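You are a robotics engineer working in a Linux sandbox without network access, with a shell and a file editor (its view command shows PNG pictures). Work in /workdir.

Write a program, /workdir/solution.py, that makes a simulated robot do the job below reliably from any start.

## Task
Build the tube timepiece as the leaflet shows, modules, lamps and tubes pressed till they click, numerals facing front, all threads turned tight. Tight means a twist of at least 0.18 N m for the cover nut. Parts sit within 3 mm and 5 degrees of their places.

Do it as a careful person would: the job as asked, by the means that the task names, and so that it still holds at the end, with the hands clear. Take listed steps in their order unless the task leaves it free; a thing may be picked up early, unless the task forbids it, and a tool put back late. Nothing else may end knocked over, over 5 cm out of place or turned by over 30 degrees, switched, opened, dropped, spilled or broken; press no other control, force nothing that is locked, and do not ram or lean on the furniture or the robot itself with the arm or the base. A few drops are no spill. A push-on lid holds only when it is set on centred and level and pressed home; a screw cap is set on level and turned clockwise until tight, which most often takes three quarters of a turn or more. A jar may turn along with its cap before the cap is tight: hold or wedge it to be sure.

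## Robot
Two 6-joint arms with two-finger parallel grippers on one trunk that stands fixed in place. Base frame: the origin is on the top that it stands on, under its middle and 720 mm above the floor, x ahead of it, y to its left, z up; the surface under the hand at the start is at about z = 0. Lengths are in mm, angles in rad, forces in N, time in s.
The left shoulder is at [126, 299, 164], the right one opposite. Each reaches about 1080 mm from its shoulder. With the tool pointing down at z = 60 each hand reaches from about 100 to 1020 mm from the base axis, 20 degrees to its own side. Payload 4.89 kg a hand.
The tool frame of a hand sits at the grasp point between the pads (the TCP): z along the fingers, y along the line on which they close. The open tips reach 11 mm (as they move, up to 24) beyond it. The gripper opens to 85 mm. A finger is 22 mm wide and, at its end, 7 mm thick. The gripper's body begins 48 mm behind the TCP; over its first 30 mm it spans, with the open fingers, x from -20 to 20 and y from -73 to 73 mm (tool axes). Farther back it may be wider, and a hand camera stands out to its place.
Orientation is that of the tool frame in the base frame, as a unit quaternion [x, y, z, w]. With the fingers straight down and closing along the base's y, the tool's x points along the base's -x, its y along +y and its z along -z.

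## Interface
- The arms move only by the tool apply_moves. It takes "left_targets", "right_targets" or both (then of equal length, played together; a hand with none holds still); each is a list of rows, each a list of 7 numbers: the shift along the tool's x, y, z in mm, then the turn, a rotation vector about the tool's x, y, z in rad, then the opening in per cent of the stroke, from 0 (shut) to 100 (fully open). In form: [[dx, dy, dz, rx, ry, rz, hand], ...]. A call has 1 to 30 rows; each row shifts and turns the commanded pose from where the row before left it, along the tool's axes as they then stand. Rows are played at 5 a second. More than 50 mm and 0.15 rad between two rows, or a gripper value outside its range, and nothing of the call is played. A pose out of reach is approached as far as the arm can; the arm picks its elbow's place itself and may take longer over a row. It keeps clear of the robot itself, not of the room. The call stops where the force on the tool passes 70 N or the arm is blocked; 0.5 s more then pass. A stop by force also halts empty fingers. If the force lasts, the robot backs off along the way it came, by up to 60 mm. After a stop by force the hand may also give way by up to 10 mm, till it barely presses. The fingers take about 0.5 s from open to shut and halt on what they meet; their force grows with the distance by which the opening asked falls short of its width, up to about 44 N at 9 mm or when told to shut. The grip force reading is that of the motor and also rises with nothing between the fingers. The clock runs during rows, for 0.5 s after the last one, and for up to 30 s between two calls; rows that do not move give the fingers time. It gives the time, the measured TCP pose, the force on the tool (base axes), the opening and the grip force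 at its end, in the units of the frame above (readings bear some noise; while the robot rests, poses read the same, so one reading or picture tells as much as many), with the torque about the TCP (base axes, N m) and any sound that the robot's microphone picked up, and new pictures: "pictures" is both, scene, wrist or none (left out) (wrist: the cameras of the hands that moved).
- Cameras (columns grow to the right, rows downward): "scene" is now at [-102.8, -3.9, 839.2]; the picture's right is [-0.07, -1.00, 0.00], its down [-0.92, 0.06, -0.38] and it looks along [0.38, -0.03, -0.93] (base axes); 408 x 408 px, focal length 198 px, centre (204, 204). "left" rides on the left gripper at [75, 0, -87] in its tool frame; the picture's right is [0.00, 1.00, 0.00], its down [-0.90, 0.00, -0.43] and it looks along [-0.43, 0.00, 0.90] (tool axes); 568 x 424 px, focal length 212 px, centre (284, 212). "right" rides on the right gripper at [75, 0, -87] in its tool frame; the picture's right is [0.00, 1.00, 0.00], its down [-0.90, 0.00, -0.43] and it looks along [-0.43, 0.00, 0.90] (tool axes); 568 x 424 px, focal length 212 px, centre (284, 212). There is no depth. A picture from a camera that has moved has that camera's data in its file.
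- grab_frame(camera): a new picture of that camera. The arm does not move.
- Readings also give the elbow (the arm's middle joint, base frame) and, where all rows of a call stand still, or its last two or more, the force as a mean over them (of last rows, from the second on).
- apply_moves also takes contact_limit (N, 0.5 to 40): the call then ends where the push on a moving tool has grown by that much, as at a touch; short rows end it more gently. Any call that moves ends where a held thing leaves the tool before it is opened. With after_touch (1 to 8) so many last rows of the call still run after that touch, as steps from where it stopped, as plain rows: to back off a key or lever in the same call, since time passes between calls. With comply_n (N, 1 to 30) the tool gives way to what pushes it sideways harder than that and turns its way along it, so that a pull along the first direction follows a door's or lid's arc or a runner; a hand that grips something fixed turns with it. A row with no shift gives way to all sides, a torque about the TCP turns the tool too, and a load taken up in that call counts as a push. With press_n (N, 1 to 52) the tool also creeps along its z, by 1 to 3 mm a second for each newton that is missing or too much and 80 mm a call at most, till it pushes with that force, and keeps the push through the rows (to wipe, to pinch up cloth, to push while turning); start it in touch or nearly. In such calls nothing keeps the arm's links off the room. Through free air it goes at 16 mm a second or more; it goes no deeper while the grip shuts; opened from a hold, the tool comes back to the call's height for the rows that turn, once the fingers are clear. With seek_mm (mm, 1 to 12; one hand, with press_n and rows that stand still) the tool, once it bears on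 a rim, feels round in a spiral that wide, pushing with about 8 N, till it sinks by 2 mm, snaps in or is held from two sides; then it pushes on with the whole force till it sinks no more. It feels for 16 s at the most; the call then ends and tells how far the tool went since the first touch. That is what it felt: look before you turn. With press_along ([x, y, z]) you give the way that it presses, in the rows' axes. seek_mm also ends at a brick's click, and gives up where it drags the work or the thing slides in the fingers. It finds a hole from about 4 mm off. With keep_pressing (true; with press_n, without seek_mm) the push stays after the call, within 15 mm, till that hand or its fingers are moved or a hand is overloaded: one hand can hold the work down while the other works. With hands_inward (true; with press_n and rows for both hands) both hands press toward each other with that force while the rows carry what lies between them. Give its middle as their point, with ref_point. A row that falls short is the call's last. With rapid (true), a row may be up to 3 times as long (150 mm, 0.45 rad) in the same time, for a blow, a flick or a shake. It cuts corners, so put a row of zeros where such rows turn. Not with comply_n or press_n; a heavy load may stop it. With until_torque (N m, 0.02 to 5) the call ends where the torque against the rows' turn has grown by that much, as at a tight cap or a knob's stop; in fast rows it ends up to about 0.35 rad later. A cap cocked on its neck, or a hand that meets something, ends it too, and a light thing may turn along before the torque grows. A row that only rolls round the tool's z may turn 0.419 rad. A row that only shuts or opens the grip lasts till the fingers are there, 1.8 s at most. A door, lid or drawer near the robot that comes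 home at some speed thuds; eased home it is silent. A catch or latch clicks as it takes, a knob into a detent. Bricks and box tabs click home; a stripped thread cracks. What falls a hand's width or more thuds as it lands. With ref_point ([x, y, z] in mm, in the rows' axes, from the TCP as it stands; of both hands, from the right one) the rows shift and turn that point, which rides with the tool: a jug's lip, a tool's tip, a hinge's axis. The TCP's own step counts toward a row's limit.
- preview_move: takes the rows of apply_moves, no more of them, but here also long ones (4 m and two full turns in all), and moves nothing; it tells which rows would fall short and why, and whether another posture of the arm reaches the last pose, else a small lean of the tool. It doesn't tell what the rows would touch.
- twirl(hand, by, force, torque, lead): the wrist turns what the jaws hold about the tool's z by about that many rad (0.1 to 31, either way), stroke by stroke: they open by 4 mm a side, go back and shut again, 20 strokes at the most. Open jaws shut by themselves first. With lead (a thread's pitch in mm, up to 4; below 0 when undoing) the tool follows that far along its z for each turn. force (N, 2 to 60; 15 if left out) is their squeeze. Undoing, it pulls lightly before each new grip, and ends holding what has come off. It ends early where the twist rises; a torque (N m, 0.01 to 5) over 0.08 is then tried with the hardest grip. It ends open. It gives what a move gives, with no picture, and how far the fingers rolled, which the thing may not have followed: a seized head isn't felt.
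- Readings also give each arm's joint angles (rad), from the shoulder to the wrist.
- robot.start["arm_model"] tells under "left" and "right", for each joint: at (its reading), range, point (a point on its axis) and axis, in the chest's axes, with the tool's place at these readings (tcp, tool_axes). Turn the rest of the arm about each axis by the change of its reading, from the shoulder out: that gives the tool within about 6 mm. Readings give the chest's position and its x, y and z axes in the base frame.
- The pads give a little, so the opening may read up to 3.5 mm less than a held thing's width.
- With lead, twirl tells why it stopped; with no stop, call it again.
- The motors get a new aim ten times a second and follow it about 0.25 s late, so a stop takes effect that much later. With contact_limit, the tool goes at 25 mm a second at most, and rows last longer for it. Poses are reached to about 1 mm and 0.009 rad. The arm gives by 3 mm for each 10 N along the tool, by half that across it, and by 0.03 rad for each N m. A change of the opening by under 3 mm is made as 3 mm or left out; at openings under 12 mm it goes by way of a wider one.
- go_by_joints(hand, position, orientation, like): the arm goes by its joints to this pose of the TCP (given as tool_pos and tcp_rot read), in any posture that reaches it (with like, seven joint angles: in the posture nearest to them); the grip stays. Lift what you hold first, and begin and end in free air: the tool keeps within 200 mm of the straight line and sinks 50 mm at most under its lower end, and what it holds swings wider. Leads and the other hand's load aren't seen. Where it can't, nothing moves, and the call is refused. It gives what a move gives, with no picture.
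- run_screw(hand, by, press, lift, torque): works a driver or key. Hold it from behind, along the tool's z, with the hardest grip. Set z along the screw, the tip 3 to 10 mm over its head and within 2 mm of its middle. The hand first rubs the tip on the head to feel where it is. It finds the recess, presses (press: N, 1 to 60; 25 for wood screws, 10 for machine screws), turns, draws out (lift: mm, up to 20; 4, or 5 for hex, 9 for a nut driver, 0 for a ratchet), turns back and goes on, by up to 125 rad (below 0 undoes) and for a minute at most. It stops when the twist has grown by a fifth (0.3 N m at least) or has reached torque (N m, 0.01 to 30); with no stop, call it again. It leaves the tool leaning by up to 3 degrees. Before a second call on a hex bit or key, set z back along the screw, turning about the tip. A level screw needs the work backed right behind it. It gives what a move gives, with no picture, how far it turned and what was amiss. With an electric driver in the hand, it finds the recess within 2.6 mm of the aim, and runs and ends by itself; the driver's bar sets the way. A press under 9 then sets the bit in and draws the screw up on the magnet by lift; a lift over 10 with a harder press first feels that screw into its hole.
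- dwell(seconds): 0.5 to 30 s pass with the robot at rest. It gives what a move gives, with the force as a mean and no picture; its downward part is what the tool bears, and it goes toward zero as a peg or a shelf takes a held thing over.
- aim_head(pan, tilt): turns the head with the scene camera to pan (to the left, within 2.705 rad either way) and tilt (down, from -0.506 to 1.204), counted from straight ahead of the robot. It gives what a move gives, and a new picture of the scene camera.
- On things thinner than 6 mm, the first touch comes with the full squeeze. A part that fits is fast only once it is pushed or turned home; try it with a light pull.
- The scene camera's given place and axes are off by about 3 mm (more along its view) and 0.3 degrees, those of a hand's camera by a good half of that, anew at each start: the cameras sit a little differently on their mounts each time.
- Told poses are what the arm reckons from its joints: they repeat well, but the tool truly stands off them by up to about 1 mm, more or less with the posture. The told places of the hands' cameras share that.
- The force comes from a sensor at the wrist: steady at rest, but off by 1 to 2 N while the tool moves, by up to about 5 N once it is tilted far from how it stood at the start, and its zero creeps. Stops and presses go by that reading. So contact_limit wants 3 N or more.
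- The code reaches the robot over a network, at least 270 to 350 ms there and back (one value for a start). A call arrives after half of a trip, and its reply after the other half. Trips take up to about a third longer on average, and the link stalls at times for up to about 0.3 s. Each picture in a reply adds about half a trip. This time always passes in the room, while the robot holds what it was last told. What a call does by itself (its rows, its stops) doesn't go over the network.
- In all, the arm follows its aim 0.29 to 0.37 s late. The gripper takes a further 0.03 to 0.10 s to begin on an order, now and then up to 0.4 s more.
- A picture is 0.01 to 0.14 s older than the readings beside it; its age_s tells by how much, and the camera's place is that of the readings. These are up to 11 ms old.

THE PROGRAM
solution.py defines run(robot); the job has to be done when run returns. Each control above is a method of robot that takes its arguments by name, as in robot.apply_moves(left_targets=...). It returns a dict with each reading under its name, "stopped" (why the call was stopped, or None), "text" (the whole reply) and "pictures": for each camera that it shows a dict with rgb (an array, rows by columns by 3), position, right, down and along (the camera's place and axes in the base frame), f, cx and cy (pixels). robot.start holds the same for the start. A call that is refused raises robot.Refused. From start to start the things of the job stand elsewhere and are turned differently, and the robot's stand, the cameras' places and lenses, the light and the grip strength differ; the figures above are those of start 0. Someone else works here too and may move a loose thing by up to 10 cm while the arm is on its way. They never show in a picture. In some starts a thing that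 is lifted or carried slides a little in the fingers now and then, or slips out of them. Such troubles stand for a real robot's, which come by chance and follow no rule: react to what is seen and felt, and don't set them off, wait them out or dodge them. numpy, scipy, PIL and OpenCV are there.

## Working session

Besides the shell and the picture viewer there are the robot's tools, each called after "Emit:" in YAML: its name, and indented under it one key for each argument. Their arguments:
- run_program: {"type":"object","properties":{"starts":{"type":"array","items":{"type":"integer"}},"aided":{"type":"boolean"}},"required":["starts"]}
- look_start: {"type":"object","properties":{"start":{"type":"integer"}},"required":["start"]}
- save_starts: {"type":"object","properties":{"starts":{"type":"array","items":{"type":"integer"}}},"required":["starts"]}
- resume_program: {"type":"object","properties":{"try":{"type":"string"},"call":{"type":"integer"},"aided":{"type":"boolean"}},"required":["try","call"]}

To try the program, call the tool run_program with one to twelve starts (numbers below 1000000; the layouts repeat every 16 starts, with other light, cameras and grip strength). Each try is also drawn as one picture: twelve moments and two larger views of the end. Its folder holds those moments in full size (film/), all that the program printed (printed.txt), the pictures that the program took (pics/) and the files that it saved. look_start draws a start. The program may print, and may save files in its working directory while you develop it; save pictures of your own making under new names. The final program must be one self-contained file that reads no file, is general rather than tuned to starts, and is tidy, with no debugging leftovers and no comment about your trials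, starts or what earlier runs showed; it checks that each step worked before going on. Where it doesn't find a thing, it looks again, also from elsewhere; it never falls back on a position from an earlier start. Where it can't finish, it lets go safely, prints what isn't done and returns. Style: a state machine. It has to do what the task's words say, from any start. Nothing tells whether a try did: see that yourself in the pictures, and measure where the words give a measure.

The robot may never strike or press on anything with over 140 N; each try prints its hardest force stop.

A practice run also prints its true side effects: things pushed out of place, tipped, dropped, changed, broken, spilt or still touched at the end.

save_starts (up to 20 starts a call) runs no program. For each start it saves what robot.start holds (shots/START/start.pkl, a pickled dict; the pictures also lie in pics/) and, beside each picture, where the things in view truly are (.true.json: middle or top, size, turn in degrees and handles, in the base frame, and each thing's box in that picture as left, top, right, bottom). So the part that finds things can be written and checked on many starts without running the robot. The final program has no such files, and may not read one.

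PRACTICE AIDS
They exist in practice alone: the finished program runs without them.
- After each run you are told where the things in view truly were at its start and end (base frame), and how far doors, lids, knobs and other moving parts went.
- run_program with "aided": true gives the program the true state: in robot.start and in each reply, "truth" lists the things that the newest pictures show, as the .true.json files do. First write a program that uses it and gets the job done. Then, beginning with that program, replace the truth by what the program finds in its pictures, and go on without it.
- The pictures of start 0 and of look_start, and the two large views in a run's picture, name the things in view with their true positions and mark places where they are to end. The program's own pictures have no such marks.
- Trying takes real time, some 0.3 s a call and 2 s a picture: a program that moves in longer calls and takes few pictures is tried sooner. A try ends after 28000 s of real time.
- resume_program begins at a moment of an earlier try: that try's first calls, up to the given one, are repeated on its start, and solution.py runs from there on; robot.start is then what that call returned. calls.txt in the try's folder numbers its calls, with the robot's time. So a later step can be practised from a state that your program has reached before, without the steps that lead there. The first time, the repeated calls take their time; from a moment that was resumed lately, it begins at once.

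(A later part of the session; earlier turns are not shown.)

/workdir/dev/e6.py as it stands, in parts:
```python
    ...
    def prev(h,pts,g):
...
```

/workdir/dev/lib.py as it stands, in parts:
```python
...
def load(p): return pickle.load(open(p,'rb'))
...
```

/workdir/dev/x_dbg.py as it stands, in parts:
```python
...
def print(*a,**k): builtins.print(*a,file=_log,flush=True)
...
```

```bash
cd /workdir && cat src/j_cell.py; sed -n 1,260p src/k_build.py
```

```text
# ---------------------------------------------------------------- the robot at its bench

NEAR, WIDE = 170.0, 330.0


@dataclass
class Shot:
    """A picture of a hand's camera, with how the robot stood."""
    hand: str
    picture: dict
    tool: np.ndarray
    blockers: list


class Cell:
    """The robot, with what it has learnt of its cameras and of the bench."""

    def __init__(self, robot):
        self.robot, self.chart = robot, None
        self.arms = {hand: Arm(robot, hand) for hand in HANDS}
        self.lenses = {hand: self.told_lens(hand) for hand in HANDS}
        self.arm, self.parked = self.arms[HANDS[0]], set()

    @property
    def joints(self):
        return {hand: arm.joints for hand, arm in self.arms.items()}

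    def told_lens(self, hand):
        """A hand camera's pose in the tool's frame and its zoom, before calibration."""
        return inverse(told_pose(self.robot.start, hand)) @ camera_pose(self.robot.start['pictures'][hand]), 1.0

    def planner(self, hand, *without):
        other = PARKED if self.parked else self.arms[HANDS[hand == 'right']].joints
        solids = solids_of(self.chart.apart_from(*without), glass=True)
        return Planner(hand, other, self.chart.bench, solids, self.chart.floor)

    def travel(self, arm, tool):
        load = carry(self.chart.held, self.chart.load.kind.points) if self.chart.load else None
        planner = self.planner(arm.hand)
        escape = planner.escape(arm.aim, arm.opening, load)
        path = planner.route([arm.aim, *escape][-1], tool, arm.opening, load)
        if path is None:
            raise Trouble(f'no free way for the {arm.hand} arm')
        arm.follow(escape + path)

    def park(self, hand):
        if hand not in self.parked:
            self.travel(self.arms[hand], forward(hand, PARKED)[0])
            self.parked.add(hand)

    def go(self, hand, tool):
        """Takes this hand to a pose through free air, with the other arm parked."""
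        self.park(HANDS[hand == 'right'])
        self.arm = self.arms[hand]
        self.parked.discard(hand)
        self.travel(self.arm, on_grid(tool))
        self.arm.settle(on_grid(tool))

    def overview(self, pan):
        picture = self.robot.aim_head(pan=pan, tilt=1.15)['pictures']['scene']
        return View(picture, camera_pose(picture), robot_solids(self.joints))

    def shoot(self):
        arm = self.arm
        arm.rest(pictures='wrist')
        fingers = [solid.moved(arm.measured) for solid in hand_solids(arm.gap)]
        return Shot(arm.hand, arm.reply['pictures'][arm.hand], arm.measured,
                    robot_solids(self.joints, arm.hand) + fingers)

    def view(self, shot):
        mount, zoom = self.lenses[shot.hand]
        view = View(shot.picture, shot.tool @ mount, shot.blockers, zoom)
        view.balance(self.chart.bench, solids_of(self.chart.things, glass=True))
        return view

    def vantages(self, hands, target, reach, slant, dislike):
        """Free poses from which a hand's camera sees the target, the most fitting first."""
        options = []
        for hand, azimuth, lean, stretch in itertools.product(hands, range(0, 360, 15), (0, 12, -12, 24, -20, 36),
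                                                              (1, 1.2, 1.5)):
            aside = np.clip(slant + lean, 12, 27)
            tool = turn(Z, azimuth) @ DOWN @ turn(Y, aside - slant - lean)
            ray = reach * stretch * carry(turn(Y, -aside), Z)
            tool = shifted(tool, target - carry(tool, CAMERA + ray))
            q = joints_for(hand, tool)
            if q is not None:
                effort = 5 * np.abs(q - self.arms[hand].joints).max() + 15 * (hand in self.parked)
                options.append((abs(lean) + 60 * (stretch - 1) + effort + dislike(carry(tool, CAMERA)), hand, tool))
        planners = {hand: self.planner(hand) for hand in hands}
        for _, hand, tool in sorted(options, key=lambda option: option[0]):
            own, things = planners[hand].room(tool, self.arms[hand].opening)
            if own > 10 and things > 18 and planners[hand].sees(tool, target):
                yield hand, tool

    def look_at(self, target, reach=NEAR, slant=20, earlier=(), side=None, hands=HANDS):
        """A picture of the target, or None. It is taken slant degrees from overhead, from a given side if
        there is one, and else from another direction than the earlier cameras."""
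        def dislike(eye):
            way = (eye - target) / np.linalg.norm(eye - target)
            if side is not None:
                return abs(wrap(np.degrees(np.arctan2(way[1], way[0])) - side))
            return sum(3 * max(40 - np.degrees(np.arccos(min(way @ (other - target) / np.linalg.norm(other - target), 1))), 0)
                       for other in earlier)

        for hand, tool in itertools.islice(self.vantages(hands, np.array(target, float), reach, slant, dislike), 3):
            try:
                self.go(hand, tool)
                return self.shoot()
            except Trouble as trouble:
                print(f'{trouble}; trying another place to look from')
        return None

    def calibrate(self, hand):
        """Learns how a hand's camera sits on its mount from several pictures of the plinth."""
        plinth, shots = self.chart.plinth, []
        for place, reach, slant in ((0, 300, 10), (-50, NEAR, 30), (50, NEAR, 30), (0, 210, 35)):
            eyes = [shot.picture['position'] for shot in shots]
            shot = self.look_at(carry(plinth.frame, (place, 0, BOARD)), reach, slant, eyes, hands=[hand])
            if shot:
                shots.append(shot)
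                self.chart.measure(plinth, self.view(shot))
        if len(shots) < 3:
            raise Trouble(f'the {hand} camera gets no view of the plinth')
        mount, zoom = self.lenses[hand]
        plinth.frame = upright(*plinth.frame[:2, 3], 0, yaw_of(plinth.frame))
        for reaches in ((6, 4, 3), (3, 2, 1.25)):
            sights = [(view, visible_edges(view, PLINTH, plinth.frame),
                       lambda p, camera=view.frame: np.diag([1 + p[9] / 100, 1 + p[9] / 100, 1, 1])
                       @ inverse(camera @ nudge(p)) @ plinth.frame @ upright(p[6], p[7], 0, p[8]))
                      for view in map(self.view, shots)]
            p, share, _ = register(sights, (2, 2, 3.5, 0.25, 0.25, 0.25, 3, 3, 1, 0.3), reaches)
            mount, zoom = self.lenses[hand] = mount @ nudge(p), zoom * (1 + p[9] / 100)
            plinth.frame = plinth.frame @ upright(p[6], p[7], 0, p[8])
        print(hand, 'lens', mount[:3, 3]-CAMERA, np.degrees(Rotation.from_matrix((inverse(self.told_lens(hand)[0])@mount)[:3, :3]).as_rotvec()), '%.4f %.2f'%(zoom, share), plinth.frame[:2,3],'%.2f'%yaw_of(plinth.frame))
        if share < 0.4:
            self.lenses[hand] = self.told_lens(hand)
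            raise Trouble(f'the pictures of the {hand} camera do not agree')
        return shots


# ---------------------------------------------------------------- the state machine

PECKS = [np.zeros(3), np.zeros(3), *[reach * carry(turn(Z, angle), X) for reach, step in ((0.9, 60), (1.8, 45))
                        for angle in range(0, 360, step)]]
SNAPPING = (*MODULES, LAMP, TUBE)
TIGHT, PATIENCE = 0.28, 10


def aim_for(held, place, level=False):
    """The pose on the arm's grid that brings a held part to a place. A slight lean makes up for the grid."""
    tool = place @ inverse(held)
    if level:
        turned = turn(Z, yaw_of(tool @ DOWN)) @ DOWN
        return on_grid(shifted(turned, place[:3, 3] - carry(turned, held[:3, 3])))
    point, lever = np.round(tool[:3, 3]), place[:3, 3] - tool[:3, 3]
    lean = np.cross(lever, (tool[:3, 3] - point) * (1, 1, 0)) / (lever @ lever)
    return pose(point, Rotation.from_rotvec(lean).as_matrix() @ tool[:3, :3])


class Builder:
    """Each state is a method that does one step and returns the next state.

    The part in work is the thing. It goes to a seat on the plinth or, where no hold brings it there, to a
    spare place in its holder or on the mat to be taken anew. It is engaged once it is in its socket.
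    """

    def __init__(self, robot):
        self.cell = Cell(robot)
        self.open = list(range(len(SEATS)))
        self.thing = self.grasp = self.seat = self.host = self.taken = self.hint = None
        self.troubles = self.pecks = 0
        self.engaged, self.failed = False, []

    @property
    def arm(self):
        return self.cell.arm

    @property
    def chart(self):
        return self.cell.chart

    @property
    def kind(self):
        return SEATS[self.open[0]][0]

    @property
    def place(self):
        """Where the part in hand is to go."""
        return self.host.frame @ self.grasp.seat if self.host else self.grasp.seat

    @property
    def height(self):
        """How far the part in hand is above its place."""
        return (self.arm.measured @ self.chart.held - self.place)[2, 3]

    def run(self):
        state = self.prepare
        while state:
            try:
                state = state()
            except (Trouble, self.cell.robot.Refused) as trouble:
                print(f'{state.__name__}: {trouble}')
                self.troubles += 1
                state = self.recover if self.troubles < PATIENCE else self.give_up if self.troubles < PATIENCE + 3 else None
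        if self.open:
            print('Not done:', ', '.join(SEATS[seat][0].name for seat in self.open))

    # Finding the kit

    def prepare(self):
        """Stands both arms up, and finds the bench and the plinth with the scene camera."""
        cell = self.cell
        bench = find_mat([cell.overview(0.0)]) or find_mat([cell.overview(pan) for pan in (-0.6, 0.6)])
        if bench is None:
            raise Trouble('the mat does not show')
        cell.chart = Chart(bench)
        for hand in HANDS:
            cell.park(hand)
        view = cell.overview(0.0)
        cell.chart.bench = bench = find_mat([view]) or bench
        view.balance(bench, [])
        cell.chart.things.append(find_slab([Search(view, bench, [])], PLINTH, bench))
        return self.survey

    def survey(self):
        """Calibrates both hand cameras on the plinth and charts the bench."""
        bench, shots = self.chart.bench, []
        for hand in ('left', 'right'):
            shots += self.cell.calibrate(hand)
            for y in bench.left - 110 - 260 * np.arange(4):
                if (y > 0) == (hand == 'left'):
                    shots.append(self.cell.look_at((bench.far - 170, y, 0), WIDE, 10, hands=[hand]))
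        self.chart.revise([self.cell.view(shot) for shot in shots if shot])
        self.chart.floor = 0
        return self.choose

    def choose(self):
        """Picks the next part in the leaflet's order."""
        if not self.open:
            return self.finish
        loose = self.chart.loose(self.kind)
        if not loose:
            return self.search
        self.thing = min(loose, key=lambda thing: (carry(thing.frame, thing.kind.corners)[:, 2].min() < 20, thing.middle[0]))
        return self.locate

    def search(self):
        """Looks for a missing part: round where it was last seen, then all over the bench."""
        chart, bench, known, eyes = self.chart, self.chart.bench, self.chart.loose(self.kind), []
        hint = chart.plinth.middle if self.hint is None else self.hint
        spots = lattice((130, bench.far - 110), bench.left - 50 - 180 * np.arange(6), [0])
        for spot in [hint * (1, 1, 0)] * 2 + sorted(spots, key=lambda spot: np.linalg.norm(spot - hint)):
            shot = self.cell.look_at(spot, 240, 20, eyes)
            if shot:
                eyes.append(shot.picture['position'])
                view = self.cell.view(shot)
                chart.revise([view])
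                if self.kind is TUBE and len(chart.all_of(TUBE)) < KIT[TUBE]:
                    chart.things += chart.find([view], TUBE, spot)[:1]
                if any(thing not in known for thing in chart.loose(self.kind)):
                    return self.choose
        raise Trouble(f'no {self.kind.name} is to be seen')

    def locate(self):
        """Measures from two sides how the chosen part lies."""
        chart, thing, views = self.chart, self.thing, []
        self.hint = thing.middle
        if thing.kind is TUBE and lean_of(thing.frame) < 5:
            return self.read_tube
        for _ in range(2):
            shot = self.cell.look_at(thing.middle, NEAR, 28, [view.eye for view in views])
            views += [self.cell.view(shot)] if shot else []
        if not views:
            raise Trouble(f'no view of the {thing.kind.name}')
        chart.things.remove(thing)
        found = chart.find(views, thing.kind, thing.middle, 40)
        if found:
            self.thing = min(found, key=lambda other: np.linalg.norm(other.middle - thing.middle))
            if thing.kind in MODULES:
                free = chart.judge(views, self.thing, free=True)
                print('      level %.2f free %.2f lean %.0f'%(self.thing.merit,free.merit,lean_of(free.frame)))
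                if free.merit > self.thing.merit + 0.05 or lean_of(self.thing.frame) > 5:
                    self.thing = free
            chart.note(self.thing)
        chart.revise(views)
        return self.plan if self.thing in chart.things else self.choose

    def read_tube(self):
        """Measures where the chosen tube stands and which way its numeral faces."""
        chart, tube = self.chart, self.thing
        for side in yaw_of(tube.frame) - 90 + np.array([0, 50, -50, 110, -110, 180]):
            shot = self.cell.look_at(carry(tube.frame, 11 * Z), NEAR, 42, side=side)
            if shot:
                view = self.cell.view(shot)
                chart.revise([view])
                if tube not in chart.things:
                    return self.choose
                frame = read_mark(view, chart.judge([view], tube).frame, solids_of(chart.apart_from(tube), glass=True))
                if frame is not None:
                    tube.frame = frame
                    return self.plan
        raise Trouble('the mark on the tube does not show')

    # Taking a part

    def plan(self):
        """Chooses hand, hold and seat. A part that no hold brings to its seat is first set down elsewhere."""
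        thing, plinth = self.thing, self.chart.plinth
        planners = {hand: self.cell.planner(hand, thing) for hand in HANDS}
        seats = {seat: plinth.frame @ SEATS[seat][1] for seat in self.open if SEATS[seat][0] is thing.kind}
        frames = sum((turned_seats(thing.kind, frame) for frame in seats.values()), [])
        nearest = min(frames, key=lambda frame: distance(frame, thing.frame) + angle_between(frame, thing.frame) / 100)
        self.engaged = lean_of(thing.frame) < 5 and np.all(np.abs(nearest - thing.frame)[:3, 3] < (2, 2, thing.kind.entry))
        self.host, self.grasp = plinth, best_grasp(planners, thing, [nearest] if self.engaged else frames, plinth.frame,
                                                   self.arm.hand, self.failed)
        if self.grasp:
            self.seat = min(seats, key=lambda seat: distance(seats[seat], self.grasp.seat))
        elif not self.engaged:
            self.seat, (self.host, frames) = None, self.spare_places()
            self.grasp = best_grasp(planners, thing, frames, None, self.arm.hand, self.failed)
        if not self.grasp:
            raise Trouble(f'no way to take the {thing.kind.name}')
        if self.host:
            self.grasp.seat = inverse(self.host.frame) @ self.grasp.seat
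        return self.fetch

    def spare_places(self):
        """Where the chosen part can stand, and on what: in its holder if it has pins, else on the mat."""
        kind, holders = self.thing.kind, self.chart.all_of(TUBE_HOLDER)
        host = holders[0] if holders and kind in (LAMP, TUBE) else None
        frames = self.chart.free_slots(kind) if host else [pose(self.free_spot())]
        return host, sum((turned_seats(kind, frame, keyed=False) for frame in frames), [])

    def free_spot(self):
        """A free spot on the bench near the chosen part that an upright hand can reach."""
        thing, bench = self.thing, self.chart.bench
        spots = lattice(np.arange(160, bench.far - 70, 15), np.arange(bench.left - MAT_LENGTH, bench.left, 15), [0])
        room = Clutter(solids_of(self.chart.apart_from(thing))).distances(spots + 10 * Z)
        from_arms = np.hypot(spots[:, 0] - SHOULDER[0], np.abs(spots[:, 1]) + SHOULDER[1])
        ease = np.minimum(room, thing.kind.radius + 35) + np.minimum(from_arms, 300)
        return spots[np.argmin(np.linalg.norm(spots - thing.middle, axis=1) - 20 * ease)]

    def fetch(self):
        """Looks once more from right above the part, takes it and lifts it."""
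        cell, thing, grasp = self.cell, self.thing, self.grasp
        tool = thing.frame @ inverse(grasp.held)
        way = way_out(tool)
        cell.arms[grasp.hand].opening = grasp.opening
        cell.go(grasp.hand, shifted(tool, HOVER * way))
        seen = self.chart.judge([cell.view(cell.shoot())], thing)
        print('      hover',seen.merit,(seen.frame-thing.frame)[:3,3],angle_between(seen.frame,thing.frame))
        if seen.merit < 0.4:
            raise Trouble(f'the {thing.kind.name} is not as it was')
        thing.frame = seen.frame
        tool = thing.frame @ inverse(grasp.held)
        return self.take

    def take(self):
        """Closes the fingers on the part and lifts it, unless it sits in its socket already."""
        arm, thing, grasp = self.arm, self.thing, self.grasp
        tool = thing.frame @ inverse(grasp.held)
        self.failed.append(tool)
        arm.line(on_grid(shifted(tool, 24 * way_out(tool))))
        arm.settle(arm.aim)
        unloaded = arm.force[2]
        if arm.feel(on_grid(tool), 6, 4):
            raise Trouble(f'the fingers met something on their way to the {thing.kind.name}')
        if abs(arm.grip(0) - grasp.pinch.width) > 2.5:
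            raise Trouble(f'the fingers did not close on the {thing.kind.name}')
        self.chart.load, self.pecks, arm.heard = thing, 0, []
        self.chart.held = self.taken = pose(carry(inverse(arm.measured), tool[:3, 3]) * (1, 0, 1)) @ grasp.held
        if self.engaged:
            return self.screw if thing.kind is NUT else self.press_home
        start = arm.aim
        stuck = arm.feel(shifted(start, 9 * Z), 12, 3)
        print('      weight %.1f'%(unloaded-arm.force[2]))
        if stuck or unloaded - arm.force[2] > 3.5:
            arm.feel(start, 12)
            self.let_go()
            raise Trouble(f'the {thing.kind.name} does not come free')
        arm.line(shifted(start, HOVER * Z))
        self.failed.pop()
        return self.bring

    # Setting it in

    def measure_load(self, view):
        """Measures how the part sits in the fingers, starting from how it was taken."""
        chart, tool, kind = self.chart, self.arm.measured, self.thing.kind
        frame = tool @ self.taken
        pivot = pose(carry(frame, self.grasp.pinch.point), tool[:3, :3])
        seen, share = home_in([view], kind, frame, (1.5, 0.6, 0.2, 0.1, 0.3, 0.5 * (kind.period > 0)), pivot=pivot)
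        def show(F): return '%s %s'%((inverse(tool)@F-self.taken)[:3,3],np.degrees(Rotation.from_matrix((inverse(tool)@F@inverse(self.taken))[:3,:3]).as_rotvec()).round(1))
        print('      load %.2f'%share,show(seen),'gap',self.arm.gap)
        if share < 0.3:
            raise Trouble(f'the {kind.name} does not show in the fingers')
        chart.held = inverse(tool) @ seen
```

```bash
cd /workdir && sed -n 260,520p src/k_build.py; cat dev/x_dbg.py dev/rs.py sm.sh lg.sh dev/ed.py
```

```text
    def look_past_load(self):
        """Measures the part in hand and the plinth in one picture."""
        view, kind = self.cell.view(self.cell.shoot()), self.thing.kind
        self.measure_load(view)
        if self.host:
            load = Thing(kind, self.arm.measured @ self.chart.held)
            self.chart.measure(self.host, view, solids_of([load], glass=True))

    def over(self, height, offset=0.0):
        """The hand's pose that holds the part so high over its place."""
        level = self.thing.kind is NUT and self.seat is not None
        return aim_for(self.chart.held, shifted(self.place, height * Z + offset), level)

    def bring(self):
        """Carries the part over its place."""
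        self.cell.go(self.arm.hand, self.over(HOVER))
        self.look_past_load()
        if not self.host:
            return self.set_down
        return self.align if distance(self.over(HOVER), self.arm.aim) < 6 else self.bring

    def set_down(self):
        """Lowers the part till it stands on the spare spot."""
        self.arm.line(self.over(8))
        self.arm.feel(shifted(self.arm.aim, -14 * Z))
        return self.release

    def align(self):
        """Holds the part just over its socket, and corrects the hand until one picture shows the two in line.

        After a miss it aims a little to the side. A nut is first aimed beside its stud, to learn the stud's height.
        """
        arm, kind = self.arm, self.thing.kind
        offsets = [2.5 * arm.aim[:3, 1]] * (kind is NUT) + PECKS
        if self.pecks >= len(offsets):
            raise Trouble(f'the {kind.name} does not go in')
        offset, ends = offsets[self.pecks], np.outer((1, -1), X) * (kind.radius - 10) * (kind.period > 0)
        for attempt in range(4):
            tool = self.over(kind.entry + 5, offset)
            if attempt and np.allclose(tool, arm.aim, atol=0.004):
                break
            if arm.feel(tool, 6, 8):
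                raise Trouble(f'the {kind.name} met something above its seat')
            arm.settle(tool)
            self.look_past_load()
            miss = np.abs(carry(arm.measured @ self.chart.held, ends) - carry(self.place, ends) - offset)[:, :2].max()
            print('      miss %.2f'%miss,self.chart.plinth.frame[:3,3],'%.2f'%yaw_of(self.chart.plinth.frame))
            if miss > 6:
                return self.bring
            if miss < 0.4 + 0.1 * attempt + 0.6 * (kind is COVER or kind is NUT and not self.pecks):
                break
        return self.set_in

    def set_in(self):
        """Lowers the part till it touches and tries whether it is in. The socket's rim tells its true height."""
        arm, kind = self.arm, self.thing.kind
        arm.heard, above = [], arm.aim
        arm.feel(shifted(arm.aim, -(self.height + 1.5) * Z))
        touch, inside = self.height, kind.entry - 1.3 if kind is NUT else 3.5
        if touch > 3.5:
            arm.press(17 if kind in MODULES else 6)
        if kind is TUBE and self.seat is not None and self.height > inside:
            self.find_keyway()
        height = self.height
        print('      peck',self.pecks,'touch %.1f height %.1f'%(touch,self.height),arm.force,arm.heard,(arm.measured@self.chart.held-self.place)[:2,3])
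        sunk = kind is not NUT and height < touch - (0.9 if kind in MODULES else 3)
        self.engaged = sunk or height < inside and (self.pecks or kind is not NUT)
        if not self.engaged:
            arm.ease()
            self.engaged = arm.feel(above, 3.5) and kind in MODULES
        if self.engaged and self.seat is None:
            return self.release
        if self.engaged:
            return {NUT: self.screw, TUBE: self.face_front}.get(kind, self.press_home)
        self.taken = inverse(above) @ shifted(above @ self.taken, np.clip(kind.entry - height, -4, 4) * Z)
        self.chart.held = inverse(above) @ shifted(above @ self.chart.held, np.clip(kind.entry - height, -4, 4) * Z)
        self.pecks += 1
        return self.align

    def turn_under_push(self, degrees, step, **options):
        """Turns the hand counterclockwise while it pushes lightly. Returns whether the twist stopped it."""
        arm = self.arm
        count = max(1, round(abs(degrees) / step))
        stop = arm.play([spun(arm.aim, degrees * row / count) for row in range(1, count + 1)], press_n=4,
                        press_along=(-arm.aim[2, :3]).tolist(), **options)
        arm.aim = shifted(arm.aim, ((arm.measured - arm.aim)[2, 3] - arm.GIVE * max(arm.force[2], 0)) * Z)
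        return bool(stop)

    def find_keyway(self):
        """Turns the tube to and fro till its key drops in."""
        for degrees in (SWEEP, -2 * SWEEP):
            self.turn_under_push(degrees, 3, until_torque=0.08)
            if self.height < 3.5:
                return

    def press_home(self):
        """Presses the part down; one that snaps in, ever harder till it clicks."""
        arm, kind = self.arm, self.thing.kind
        for force in (18, 25, 32, 39, 46) if kind in SNAPPING else (6, 6, 9, 12):
            if kind not in SNAPPING and self.height > 2:
                arm.feel(shifted(arm.aim, -(self.height + 1.5) * Z))
            arm.press(force)
            print('      press',force,'height %.1f'%self.height,arm.force,arm.heard)
            if arm.clicked if kind in SNAPPING else self.height < 2:
                arm.ease()
                return self.release
        arm.ease()
        if kind in MODULES:
            return self.press_board
        raise Trouble(f'the {kind.name} does not go home')

    def press_board(self):
        """Loosens the hold on a module that sticks half way, and presses on its board with the fingertips."""
        arm = self.arm
        arm.grip(self.grasp.pinch.width + 3)
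        for force in (10, 20, 30, 40, 50):
            arm.press(force)
            print('      board',force,'height %.1f'%self.height,arm.force,arm.heard)
            if arm.clicked:
                break
        arm.ease()
        if not arm.clicked:
            raise Trouble(f'the {self.thing.kind.name} does not click')
        return self.release

    def face_front(self):
        """Feels for both ends of the tube's play in its keyway and leaves it midway."""
        arm, ends = self.arm, []
        arm.ease()
        start = arm.aim
        for sign in (1, -1):
            arm.play(straight(arm.aim, spun(start, sign * 30), 5, 1.2), until_torque=0.06)
            ends.append(wrap(yaw_of(arm.measured @ inverse(start))))
        print('      ends',np.round(ends,1),arm.heard)
        arm.follow(straight(arm.aim, spun(start, np.mean(ends) if 19 < ends[0] - ends[1] < 32 else 0), 5, 3))
        arm.settle(arm.aim)
        return self.press_home

    def screw(self):
        """Turns the nut down, stroke by stroke, till it is tight."""
        arm = self.arm
        start, opening = on_grid(arm.aim), self.grasp.pinch.width + RELEASE
        span = stroke(self.cell.planner(arm.hand), start, opening)
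        for _ in range(3300 // span + 2):
            slack = arm.twist
            if self.turn_under_push(-span, 15, until_torque=0.1):
                for _ in range(12):
                    print('      twist %.2f'%(arm.twist-slack),'height %.1f'%self.height)
                    if abs(arm.twist - slack) > TIGHT:
                        if self.height > 2.5:
                            raise Trouble('the nut jams before it is down')
                        return self.release
                    self.turn_under_push(-4, 2)
            print('      stroke',span,'height %.1f'%self.height,arm.force,arm.twist)
            level = arm.measured[2, 3]
            arm.grip(opening)
            back = wrap(yaw_of(start @ inverse(arm.aim)) - 170) + 170
            arm.play([spun(arm.aim, back * share) for share in np.linspace(0, 1, int(back / 22) + 2)[1:]])
            arm.settle(pose((*start[:2, 3], round(level)), start[:3, :3]))
            if abs(arm.grip(0) - self.grasp.pinch.width) > 2.5:
                raise Trouble('the nut came off its stud')
        raise Trouble('the nut does not get tight')

    def release(self):
        """Opens the fingers and draws them off the part."""
        arm, thing = self.arm, self.thing
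        thing.frame, thing.seated = self.place, self.seat is not None
        self.let_go()
        return self.check if thing.seated else self.locate

    def let_go(self):
        arm = self.arm
        self.chart.load, self.engaged = None, False
        arm.grip(self.grasp.pinch.width + RELEASE)
        arm.line(on_grid(shifted(arm.aim, HOVER * way_out(arm.aim))))
        arm.settle(arm.aim)

    def check(self):
        """Makes sure that the part has stayed on its seat: by its click if it has one, else by pictures."""
        thing, chart = self.thing, self.chart
        if thing.kind in SNAPPING and not self.arm.clicked:
            thing.seated = False
            raise Trouble(f'the {thing.kind.name} sprang out again')
        if thing.kind not in SNAPPING:
            shot = self.cell.shoot()
            if not self.shows_seated(shot):
                shot = self.cell.look_at(thing.middle, NEAR, 30, [shot.picture['position']])
                if shot and not self.shows_seated(shot):
                    chart.things.remove(thing)
                    raise Trouble(f'the {thing.kind.name} is not on its seat')
        self.open.remove(self.seat)
        self.troubles, self.failed = 0, []
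        return self.choose

    def shows_seated(self, shot):
        thing, view = self.thing, self.cell.view(shot)
        self.chart.measure(self.chart.plinth, view)
        share = fit([view], thing.kind, thing.frame, (1, 1, 0.3, 0, 0, 0.5), solids_of(self.chart.apart_from(thing)))[1]
        print('      check %.2f'%share)
        return share > 0.35

    # Ending, well or not

    def recover(self):
        """Gets the hand clear and takes the work up again where it can."""
        arm, chart = self.arm, self.chart
        if chart is None or chart.floor:
            return self.prepare
        dropped = chart.load and arm.gap < self.grasp.pinch.width - 4
        if dropped:
            self.hint = (arm.measured @ chart.held)[:3, 3]
            chart.things.remove(chart.load)
            chart.load, self.engaged = None, False
        if chart.load and self.engaged:
            return self.back_out
        if not chart.load and arm.opening == 0:
            arm.grip(self.grasp.opening)
        if arm.aim[2, 3] < 130:
            arm.feel(on_grid(shifted(arm.aim, 45 * Z)), 10, 4)
        arm.settle(on_grid(arm.aim))
        return self.search if dropped else self.bring if chart.load else self.choose

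    def back_out(self):
        """Draws a part that would not go home out of its socket. If it sticks, it is left there and taken anew."""
        arm = self.arm
        arm.ease()
        start = arm.aim
        if arm.opening == 0 and not arm.feel(shifted(start, (self.thing.kind.entry + 5 - self.height) * Z), 3.5):
            self.engaged, self.pecks = False, self.pecks + 1
            return self.align
        arm.feel(start)
        self.thing.frame = shifted(self.place, max(self.height, 0) * Z)
        self.let_go()
        return self.plan

    def give_up(self):
        """Puts down what is in hand, on a free spot if the way there is open."""
        arm, chart = self.arm, self.chart
        if chart and chart.load and not self.engaged and self.troubles == PATIENCE:
            spot = self.free_spot()
            self.cell.go(arm.hand, shifted(arm.aim, spot + HOVER * Z - (arm.aim @ chart.held)[:3, 3]))
        if chart and chart.load:
            arm.feel(shifted(arm.aim, -arm.aim[2, 3] * Z), 4, 4)
            self.let_go()
        return self.finish

    def finish(self):
        """Stands the working arm up, clear of everything."""
        if self.chart:
            self.cell.park(self.arm.hand)
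        return None


def run(robot):
    Builder(robot).run()


import pickle, time, traceback
np.set_printoptions(precision=2, suppress=True, linewidth=200)
import builtins
_log=open('log.txt','w')
def print(*a,**k): builtins.print(*a,file=_log,flush=True)
def pack(solids): return [(s.frame,s.half,s.radius) for s in solids]
_shoot=Cell.shoot; _count=[0]; _last=[None]
def shoot(self):
    shot=_shoot(self); a=self.arm; c=self.chart
    pickle.dump(dict(hand=shot.hand,pic=shot.picture,blockers=pack(shot.blockers),aim=a.aim,measured=a.measured,truth=_truth[0],gap=a.gap,lenses=self.lenses,taken=_builder[0].taken,pinch=_builder[0].grasp and _builder[0].grasp.pinch.point,bench=(c.bench.far,c.bench.left),things=[(t.kind.name,t.frame,t.merit,t.seated) for t in c.things],load=c.load and c.things.index(c.load),held=c.held,t=a.reply['time_s']),open('s%03d.pkl'%_count[0],'wb'))
    print('   shot',_count[0],shot.hand,'t',a.reply['time_s'],a.aim[:3,3],'yaw %.0f lean %.0f'%(yaw_of(a.aim@DOWN),lean_of(a.aim@DOWN)),flush=True); _count[0]+=1
    if _truth[0] and c.load:
        F=a.measured@_builder[0].taken; mid=carry(F,c.load.kind.middle); name=_names[c.load.kind]
        T=sorted([t for t in _truth[0] if t['name']==name],key=lambda t:np.linalg.norm(t['centre']-mid))
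        if T: t=T[0]; print('      TRUE',name,'off(tool)',((t['centre']-mid)@a.measured[:3,:3]).round(1),'dyaw %.0f'%wrap(t['yaw']-yaw_of(F)),'tilt %s/%.0f'%(t['tilt'],lean_of(F)))
        else: print('      TRUE none')
    return shot
Cell.shoot=shoot
_states=open('states.pkl','wb'); _raw=open('raw.pkl','wb')
_KINDS={k.name:k for k in list(globals().values()) if isinstance(k,Kind)}
def _plain(o,memo):
    if isinstance(o,Kind): return ('#kind',o.name)
    if isinstance(o,Spy): return ('#robot',)
    if type(o).__name__ in ('Builder','Cell','Arm','Chart','Bench','Thing','Grasp','Pinch'):
        if id(o) in memo: return ('#ref',id(o))
        memo[id(o)]=1
        return ('#obj',id(o),type(o).__name__,{k:_plain(v,memo) for k,v in vars(o).items()})
    if isinstance(o,dict): return {k:_plain(v,memo) for k,v in o.items() if k not in('pictures','truth','text','arm_model')}
    if isinstance(o,(list,tuple)): return type(o)(_plain(v,memo) for v in o)
    return o
def _revive(o,memo,robot):
    if isinstance(o,tuple) and o and isinstance(o[0],str) and o[0][0]=='#':
        if o[0]=='#kind': return _KINDS[o[1]]
        if o[0]=='#robot': return robot
        if o[0]=='#ref': return memo[o[1]]
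        r=memo[o[1]]=object.__new__(globals()[o[2]]); r.__dict__.update({k:_revive(v,memo,robot) for k,v in o[3].items()}); return r
    if isinstance(o,dict): return {k:_revive(v,memo,robot) for k,v in o.items()}
    if isinstance(o,(list,tuple)): return type(o)(_revive(v,memo,robot) for v in o)
    return o
def _trace(name):
    f=getattr(Builder,name)
    def g(self):
        t0=time.process_time()
        pickle.dump((_calls[0],name,_plain(self,{})),_states); _states.flush()
        if 'STOP' in globals() and STOP(self,name): print('STOP'); self.open=[]; return None
        try: return f(self)
        finally:
            th=self.thing; x=''
            if name in('survey',): x='; '.join('%s %s y%.0f t%.0f m%.2f'%(t.kind.name[:8],t.frame[:3,3].round(),yaw_of(t.frame),lean_of(t.frame),t.merit) for t in self.chart.things)
            if name in('locate','read_tube'): x='%s %s y%.0f t%.0f m%.2f'%(th.kind.name,th.frame[:3,3],yaw_of(th.frame),lean_of(th.frame),th.merit)
            if name=='plan' and self.grasp: G=self.grasp; x='%s seat %s cost %.0f lean %.0f/%.0f open %.0f'%(G.hand,self.seat,G.cost,lean_of(th.frame@inverse(G.held)@DOWN),lean_of(self.place@inverse(G.held)@DOWN),G.opening)
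            if name not in('choose','bring','align','set_in','release','press_home','fetch','face_front'): print('['+name+']','t',self.arm.reply['time_s'],'call',_calls[0],'cpu %.1f'%(time.process_time()-t0),x)
    g.__name__=name; setattr(Builder,name,g)
for _n in 'prepare survey choose search locate read_tube plan fetch take back_out bring align press_board set_down set_in press_home face_front screw release check recover finish give_up'.split(): _trace(_n)
_calls=[0]; _truth=[None]; _builder=[None]
_names={SUPPLY:'supply module',CONTROLLER:'controller module',TIMEKEEPER:'timekeeper module',SPACER:'cover spacer',COVER:'clock cover',NUT:'cover nut',LAMP:'dot lamp',TUBE:'digit tube'}
class Spy:
    def __init__(s,r): s.r=r; s.start=r.start; s.Refused=r.Refused
    def __getattr__(s,n):
        def f(**k):
            _calls[0]+=1
            try: rep=getattr(s.r,n)(**k); t=rep['text']
            except s.Refused as e:
                pickle.dump((_calls[0],n,k,{'text':'REFUSED %s'%e}),_raw); print('      ! REFUSED',n,_calls[0],e); raise
            pickle.dump((_calls[0],n,k,{a:b for a,b in rep.items() if a not in('pictures','truth')}),_raw); _raw.flush()
            if n!='preview_move' and (rep.get('stopped') and 'force on the tool changed' not in rep['stopped'] or 'heard' in t): print('      !',n,_calls[0],rep.get('stopped'),re.findall(r'heard: (.*)',t))
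            if k.get('pictures') and rep.get('truth'): _truth[0]=rep['truth']['things'] if isinstance(rep['truth'],dict) and 'things' in rep['truth'] else rep['truth']
            return rep
        return f
def run(robot):
    _builder[0]=Builder(Spy(robot))
    try:
        if 'SNAP' in globals():
            call,name,plain=pickle.loads(__import__('base64').b64decode(SNAP)); b=_builder[0]=_revive(plain,{},Spy(robot)); _calls[0]=call
            if 'patch' in globals(): name=patch(b) or name
            b.prepare,first=(lambda: (b.__dict__.pop('prepare'),getattr(b,name))[1]),None
        _builder[0].run()
    except Exception: print(traceback.format_exc()[-2500:]); builtins.print(traceback.format_exc()[-200:])
# usage: rs.py RUNDIR CALL [state] [extra.py] -> solution.py resuming from the last snapshot at or before CALL
import sys,pickle,base64,os
d='/workdir/runs/'+sys.argv[1]; want=int(sys.argv[2]); rest=sys.argv[3:]; extra=[a for a in rest if a.endswith('.py')]; names=[a for a in rest if not a.endswith('.py')]
f=open(d+'/states.pkl','rb'); best=None
while True:
    try: s=pickle.load(f)
    except EOFError: break
    if s[0]<=want and (not names or s[1]==names[0]): best=s
open('/workdir/dev/x_snap.py','w').write('\nSNAP=%r\n'%base64.b64encode(pickle.dumps(best)))
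os.system('cd /workdir && ./mk.sh dev/x_dbg.py dev/x_snap.py '+' '.join(extra)); print('resume',sys.argv[1],'call',best[0],best[1])
#!/bin/sh
# usage: sm.sh RUN -> troubles of each start
for d in /workdir/runs/$1_start*; do
echo "== $(basename $d) checks $(grep -c '^\[check' $d/log.txt) $(grep '^\[' $d/log.txt | tail -1 | cut -c1-40) real $(stat -c %y $d/log.txt | cut -c12-16)"
grep -v "^ \|^\[\|lens\|^right_\|^left_\|^chest\|^head" $d/log.txt | cut -c1-${2:-130} | uniq -c | head -${3:-14}
done
#!/bin/sh
# usage: lg.sh START [width]
d=$(ls -d /workdir/runs/*_start$1 | tail -1)
grep -v "^      [a-z ]* \[.*(z" $d/log.txt | cut -c1-${2:-170}
def sub(p,a,b,n=1):
    p='/workdir/'+p; s=open(p).read(); assert s.count(a)>=1,(p,a); open(p,'w').write(s.replace(a,b) if n==0 else s.replace(a,b,n))
def between(p,a,b,new):
    p='/workdir/'+p; s=open(p).read(); i=s.index(a); j=s.index(b,i+1) if b else len(s); open(p,'w').write(s[:i]+new+s[j:])
```

```bash
cd /workdir && mkdir -p bak/c8 && cp src/* bak/c8/ && ./sm.sh 040 150 12; ls runs | tail -20; ls runs/040_start18 | head -20
```

```text
== 040_start16 checks 16 [finish] t 1501.7 call 746 cpu 1.4  real 18:27
      1 the tube is no longer where it was
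== 040_start17 checks 16 [finish] t 1551.8 call 678 cpu 1.2  real 18:27
      1 the lamp is no longer where it was
== 040_start18 checks 12 [plan] t 1335.8 call 556 cpu 0.1 right s real 18:32
      1 the tube is no longer where it was
      3 fetch: the right arm stopped short: it was held back
      1 Traceback (most recent call last):
      1 Refused: it found no way there; nothing moved
      1 
      1 During handling of the above exception, another exception occurred:
      1 
      1 Traceback (most recent call last):
      1 Refused: it found no way there; nothing moved
      1 
      1 During handling of the above exception, another exception occurred:
      1 
== 040_start19 checks 16 [finish] t 1662.2 call 757 cpu 0.1  real 18:28
      1 take: the fingers did not close on the spacer
      2 the tube is no longer where it was
== 040_start20 checks 9 [finish] t 1243.7 call 601 cpu 0.1  real 18:21
      1 take: the fingers did not close on the spacer
     10 plan: no way to take the lamp
      1 Not done: lamp, tube, tube, tube, tube, tube, tube
== 040_start22 checks 10 [finish] t 1629.1 call 752 cpu 1.1  real 18:26
      1 bring: the right arm stopped short: stopped in row 10 (right hand): the held thing left the tool; the commanded pose is now the measured one
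      6 screw: the nut jams before it is down
     10 read_tube: the mark on the tube does not show
      1 Not done: tube, tube, tube, tube, tube, tube
== 040_start23 checks 16 [finish] t 1470.8 call 738 cpu 0.3  real 18:28
      2 bring: the tube does not show in the fingers
== 040_start25 checks 5 [finish] t 1761.4 call 679 cpu 0.8  real 18:23
      1 the controller module is no longer where it was
      1 bring: the left arm stopped short: stopped in row 16 (left hand): the held thing left the tool; the commanded pose is now the measured one
      9 search: no cover is to be seen
      1 Not done: cover, nut, nut, lamp, lamp, tube, tube, tube, tube, tube, tube
== 040_start27 checks 8 [finish] t 1211.4 call 518 cpu 2.7  real 18:21
      1 fetch: the spacer is not as it was
     10 bring: no free way for the left arm
      1 Not done: lamp, lamp, tube, tube, tube, tube, tube, tube
== 040_start28 checks 6 [locate] t 1466.7 call 1210 cpu 1.9 nut  real 18:17
      1 the lamp is no longer where it was
      1 Traceback (most recent call last):
      1 Refused: it found no way there; nothing moved
      1 
      1 During handling of the above exception, another exception occurred:
      1 
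      1 Traceback (most recent call last):
      1 Refused: it found no way there; nothing moved
      1 
      1 During handling of the above exception, another exception occurred:
      1 
      1 Traceback (most recent call last):
== 040_start29 checks 4 [finish] t 634.2 call 284 cpu 0.2  real 18:07
      1 bring: the right arm stopped short: stopped in row 6 (right hand): the held thing left the tool; the commanded pose is now the measured one
      9 plan: no way to take the spacer
      1 Not done: spacer, cover, nut, nut, lamp, lamp, tube, tube, tube, tube, tube, tube
== 040_start30 checks 10 [finish] t 1212.4 call 602 cpu 0.2  real 18:23
      1 the lamp is no longer where it was
      1 face_front: the right arm stopped short: it was held back
      1 fetch: the tube is not as it was
      1 the tube is no longer where it was
      8 align: the tube met something above its seat
      1 give_up: no free way for the right arm
      1 Not done: tube, tube, tube, tube, tube, tube
038_start21
038_start9
039_start21
039_start9
040_start16
040_start17
040_start18
040_start19
040_start20
040_start22
040_start23
040_start25
040_start27
040_start28
040_start29
040_start30
041_start30
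042_start28
043_start18
044_start9
calls.txt
film
film.png
log.txt
pics
printed.txt
s000.pkl
s001.pkl
s002.pkl
s003.pkl
s004.pkl
s005.pkl
s006.pkl
s007.pkl
s008.pkl
s009.pkl
s010.pkl
s011.pkl
s012.pkl
s013.pkl
```

```bash
cd /workdir && cat dev/lib.py dev/shots.py dev/c3.py; cat dev/e32.py | head -60
```

```text
import glob,pickle,sys,json,os
for f in sorted(glob.glob('/workdir/src/*.py')): exec(compile(open(f).read(),f,'exec'))
np.set_printoptions(precision=2,suppress=True,linewidth=200)
def save(name,im): cv2.imwrite('/workdir/view/'+name+'.png',np.ascontiguousarray(np.clip(im,0,255).astype(np.uint8)[...,::-1]))
MOUNT0=pose((75,0,-87),np.array([[0,-np.cos(.4443),-np.sin(.4443)],[1,0,0],[0,-np.sin(.4443),np.cos(.4443)]]))
def load(p): return pickle.load(open(p,'rb'))
def draw(view,items,k=3,crop=None,g=0.7,rot=True):
    im=(255*(np.clip(view.image,0,255)/255)**g).astype(np.uint8); im=cv2.resize(im,None,fx=k,fy=k,interpolation=cv2.INTER_CUBIC)
    for P,col in items:
        for x,y in ((view.project(P)+.5)*k-.5):
            if 0<=x<im.shape[1]-1 and 0<=y<im.shape[0]-1: im[int(y+.5),int(x+.5)]=col
    if crop is not None:
        x0,y0,x1,y1=[int(c*k) for c in crop]; P=400*k; im=np.pad(im,((P,P),(P,P),(0,0)))[max(y0+P,0):y1+P,max(x0+P,0):x1+P]
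    return im[::-1,::-1] if rot else im
def tile(ims,c):
    H=max(i.shape[0] for i in ims); W=max(i.shape[1] for i in ims)
    ims=[np.pad(i,((0,H-i.shape[0]),(0,W-i.shape[1]),(0,0))) for i in ims]
    while len(ims)%c: ims.append(np.zeros_like(ims[0]))
    return np.vstack([np.hstack(ims[i:i+c]) for i in range(0,len(ims),c)])
def around(view,p,w,h=None):
    c=view.project(np.array(p,float)); h=h or w; x,y=int(c[0]),int(c[1]); return (x-w,y-h,x+w,y+h)
exec(open('/workdir/dev/truth.py').read())
KINDS={k.name:k for k in (PLINTH,COVER,TUBE_HOLDER,MODULE_HOLDER,COVER_REST,*MODULES,NUT,SPACER,LAMP,TUBE)}
def rundir(s): return sorted(glob.glob('/workdir/runs/*_start%d'%s))[-1] if isinstance(s,int) else '/workdir/runs/'+s
def things_of(d):
    out=[]
    for n,F,m,seat in d['things']:
        out.append(Thing(KINDS[n],F,m,bool(seat)))
    return out
def shotview(d,lenses=None,things=None):
    M,z=(lenses or d['lenses']).get(d['hand'],(np.eye(4),1))
    v=View(d['pic'],(d['measured'] if M[0,3]>50 else camera_pose(d['pic']))@M,[Solid(*b) for b in d['blockers']],z); v.balance(Bench(*d['bench']),solids_of(things_of(d) if things is None else things,True)); return v
def shots(s): return [load(f) for f in sorted(glob.glob(rundir(s)+'/s[0-9]*.pkl'))]
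def edge_items(v,things,col=(255,255,0)): return [(carry(t.frame,visible_edges(v,t.kind,t.frame,solids_of([o for o in things if o is not t]))[:,:3]),col) for t in things]
exec(open('/workdir/dev/lib.py').read()); exec(open('/workdir/dev/shots.py').read())
def why(hand,tool):
    q=joints_for(hand,tool); S=forward(hand,q)[1]; O=forward(HANDS[hand=='right'],PARKED)[1]; N=list(LINKS)
    g=np.where(MAY_MEET,gaps(S,S)-RADII[:,None]-RADII,999); i,j=np.unravel_index(g.argmin(),g.shape)
    h=gaps(S,O)-RADII[:,None]-RADII; k,l=np.unravel_index(h.argmin(),h.shape)
    m=gaps(S,MAST[:,:3])-RADII[:,None]-MAST[:,3]; a,b=np.unravel_index(m.argmin(),m.shape)
    return 'q %s self %.0f %s-%s other %.0f %s-%s mast %.0f %s-%d'%(q,g.min(),N[LINK_OF[i]],N[LINK_OF[j]],h.min(),N[LINK_OF[k]],N[LINK_OF[l]],m.min(),N[LINK_OF[a]],b)

import pickle
def run(robot):
    b=Builder(robot); b.prepare(); c=b.cell; rng=np.random.default_rng(1); out=[]
    O=forward('left',PARKED)[1]
    for hub,opening in ((upright(380,-150,170,0)@DOWN,35),(upright(330,-420,170,-90)@DOWN,85),(upright(300,250,170,90)@DOWN,35)):
        c.arms['right'].opening=opening; c.go('right',hub); a=c.arm; n=0; tries=0
        while n<170 and tries<20000:
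            tries+=1
            p=(rng.uniform(0,330),rng.uniform(-560,520),rng.uniform(15,200))
            T=upright(*p,yaw_of(hub@DOWN)+rng.uniform(-175,175))@DOWN
            az=rng.uniform(0,360); T=pose(p,(turn(carry(turn(Z,az),X),rng.choice([0,0,12,25,45]))@T)[:3,:3])
            if distance(T,hub)>520: continue
            q=joints_for('right',T)
            if q is None or not -35<self_clearance(forward('right',q)[1],O)<25: continue
            path=straight(a.aim,T,distance(T,hub)/29.5,999); Q=[joints_for('right',t) for t in path]
            if any(q is None for q in Q) or np.abs(np.diff(Q,axis=0)).max()>0.5: continue
            n+=1; out.append((opening,[a.aim]+path,robot.preview_move(**a.rows(path))['text']))
    pickle.dump(out,open('prev.pkl','wb')); print(len(out))
```

```bash
cd /workdir && python3 -c "
import pickle,re,collections
d=pickle.load(open('runs/044_start9/prev.pkl','rb'))
c=collections.Counter(re.sub(r'-?\d+(\.\d+)?','N',t)[:260] for o,p,t in d)
for k,v in c.most_common(12): print(v,k); print()
print(d[3][2])
"; tail -30 runs/040_start18/log.txt | cut -c1-150 | head -5; grep -n -B12 -m1 'held back' runs/040_start18/log.txt | cut -c1-200; grep -n -B10 -m1 'Traceback' runs/040_start28/log.txt | cut -c1-200
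```

```text
299 every row is in reach

33 right hand would fall short: row N (row N: the arm would meet the robot's body; short by N mm and N rad; no clear posture reaches the last pose from here; it does with the tool turned by [N, N, N] rad about the base axes)

16 right hand would fall short: row N, N, N, N (row N: the arm would meet the robot's body; short by N mm and N rad; no clear posture reaches the last pose from here; it does with the tool turned by [N, N, N] rad about the base axes)

14 right hand would fall short: row N, N (row N: the arm would meet the robot's body; short by N mm and N rad; no clear posture reaches the last pose from here; it does with the tool turned by [N, N, N] rad about the base axes)

10 right hand would fall short: row N, N, N, N (row N: the arm would meet the robot's body; short by N mm and N rad; no clear posture reaches the last pose from here)

10 right hand would fall short: row N, N, N, N, N (row N: the arm would meet the robot's body; short by N mm and N rad; no clear posture reaches the last pose from here; it does with the tool turned by [N, N, N] rad about the base axes)

9 right hand would fall short: row N, N, N (row N: the arm would meet the robot's body; short by N mm and N rad; no clear posture reaches the last pose from here; it does with the tool turned by [N, N, N] rad about the base axes)

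8 right hand would fall short: row N, N, N (row N: the arm would meet the robot's body; short by N mm and N rad; no clear posture reaches the last pose from here)

8 right hand would fall short: row N, N, N, N, N, N, N, N, N (row N: the arm would meet the robot's body; short by N mm and N rad; no clear posture reaches the last pose from here; it does with the tool turned by [N, N, N] rad about the base axes)

7 right hand would fall short: row N, N, N, N, N, N, N, N, N, N (row N: the arm would meet the robot's body; short by N mm and N rad; no clear posture reaches the last pose from here; it does with the tool turned by [N, N, N] rad about the base axes)

6 right hand would fall short: row N, N, N, N, N, N (row N: the arm would meet the robot's body; short by N mm and N rad; no clear posture reaches the last pose from here; it does with the tool turned by [N, N, N] rad about the base axes)

6 right hand would fall short: row N, N, N, N, N, N, N (row N: the arm would meet the robot's body; short by N mm and N rad; no clear posture reaches the last pose from here; it does with the tool turned by [N, N, N] rad about the base axes)

every row is in reach
  File "solution.py", line 476, in line
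    self.follow(straight(self.aim, goal, step))
    ~~~~~~~~~~~^^^^^^^^^^^^^^^^^^^^^^^^^^^^^^^^
  File "solution.py", line 464, in follow
    stop = self.play(path)
296-[locate] t 969.4 call 444 cpu 0.0 tube [240.72 472.97   7.  ] y-90 t0 m0.47
297-   shot 73 right t 977.5 [241. 431. 105.] yaw 90 lean 15
298-      mark 0.00 at -90
299-   shot 74 right t 980.5 [241. 431. 105.] yaw 90 lean 15
300-      mark 0.00 at -90
301-      lag [ 0.5 -2.9 -1. ] 0.37353118467498025 56
302-      off [ 0.5 -2.8 -1. ] 0.29948683036991497
303-   shot 75 left t 1014.3 [226. 530.  94.] yaw -75 lean 27
304-      mark 0.54 at 230
305-[read_tube] t 1014.3 call 457 cpu 2.2 tube [241.17 474.03   7.  ] y-129 t0 m0.47
306-[plan] t 1014.3 call 457 cpu 0.1 right seat 11 cost 19 lean 6/6 open 31
307-      lag [-0.8 -6.  50.6] 0.6574737745474646 68
308:fetch: the right arm stopped short: it was held back
815-      off [-0.7  1.   0. ] 2.872524224357308
816-      lag [-0.7  1.   0. ] 2.872524224357308 1
817-      off [-0.7  1.   0. ] 2.872524224357308
818-      lag [-0.7  1.   0. ] 2.872524224357308 1
819-      off [-0.7  1.   0. ] 2.872524224357308
820-      lag [-0.7  1.   0. ] 2.872524224357308 1
821-      off [-0.7  1.   0. ] 2.872524224357308
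822-      lag [-0.7  1.   0. ] 2.872524224357308 1
823-      off [-0.7  1.   0. ] 2.872524224357308
824-[locate] t 1466.7 call 1210 cpu 1.9 nut [ 220.71 -393.25    0.  ] y0 t0 m0.82
825:Traceback (most recent call last):
```

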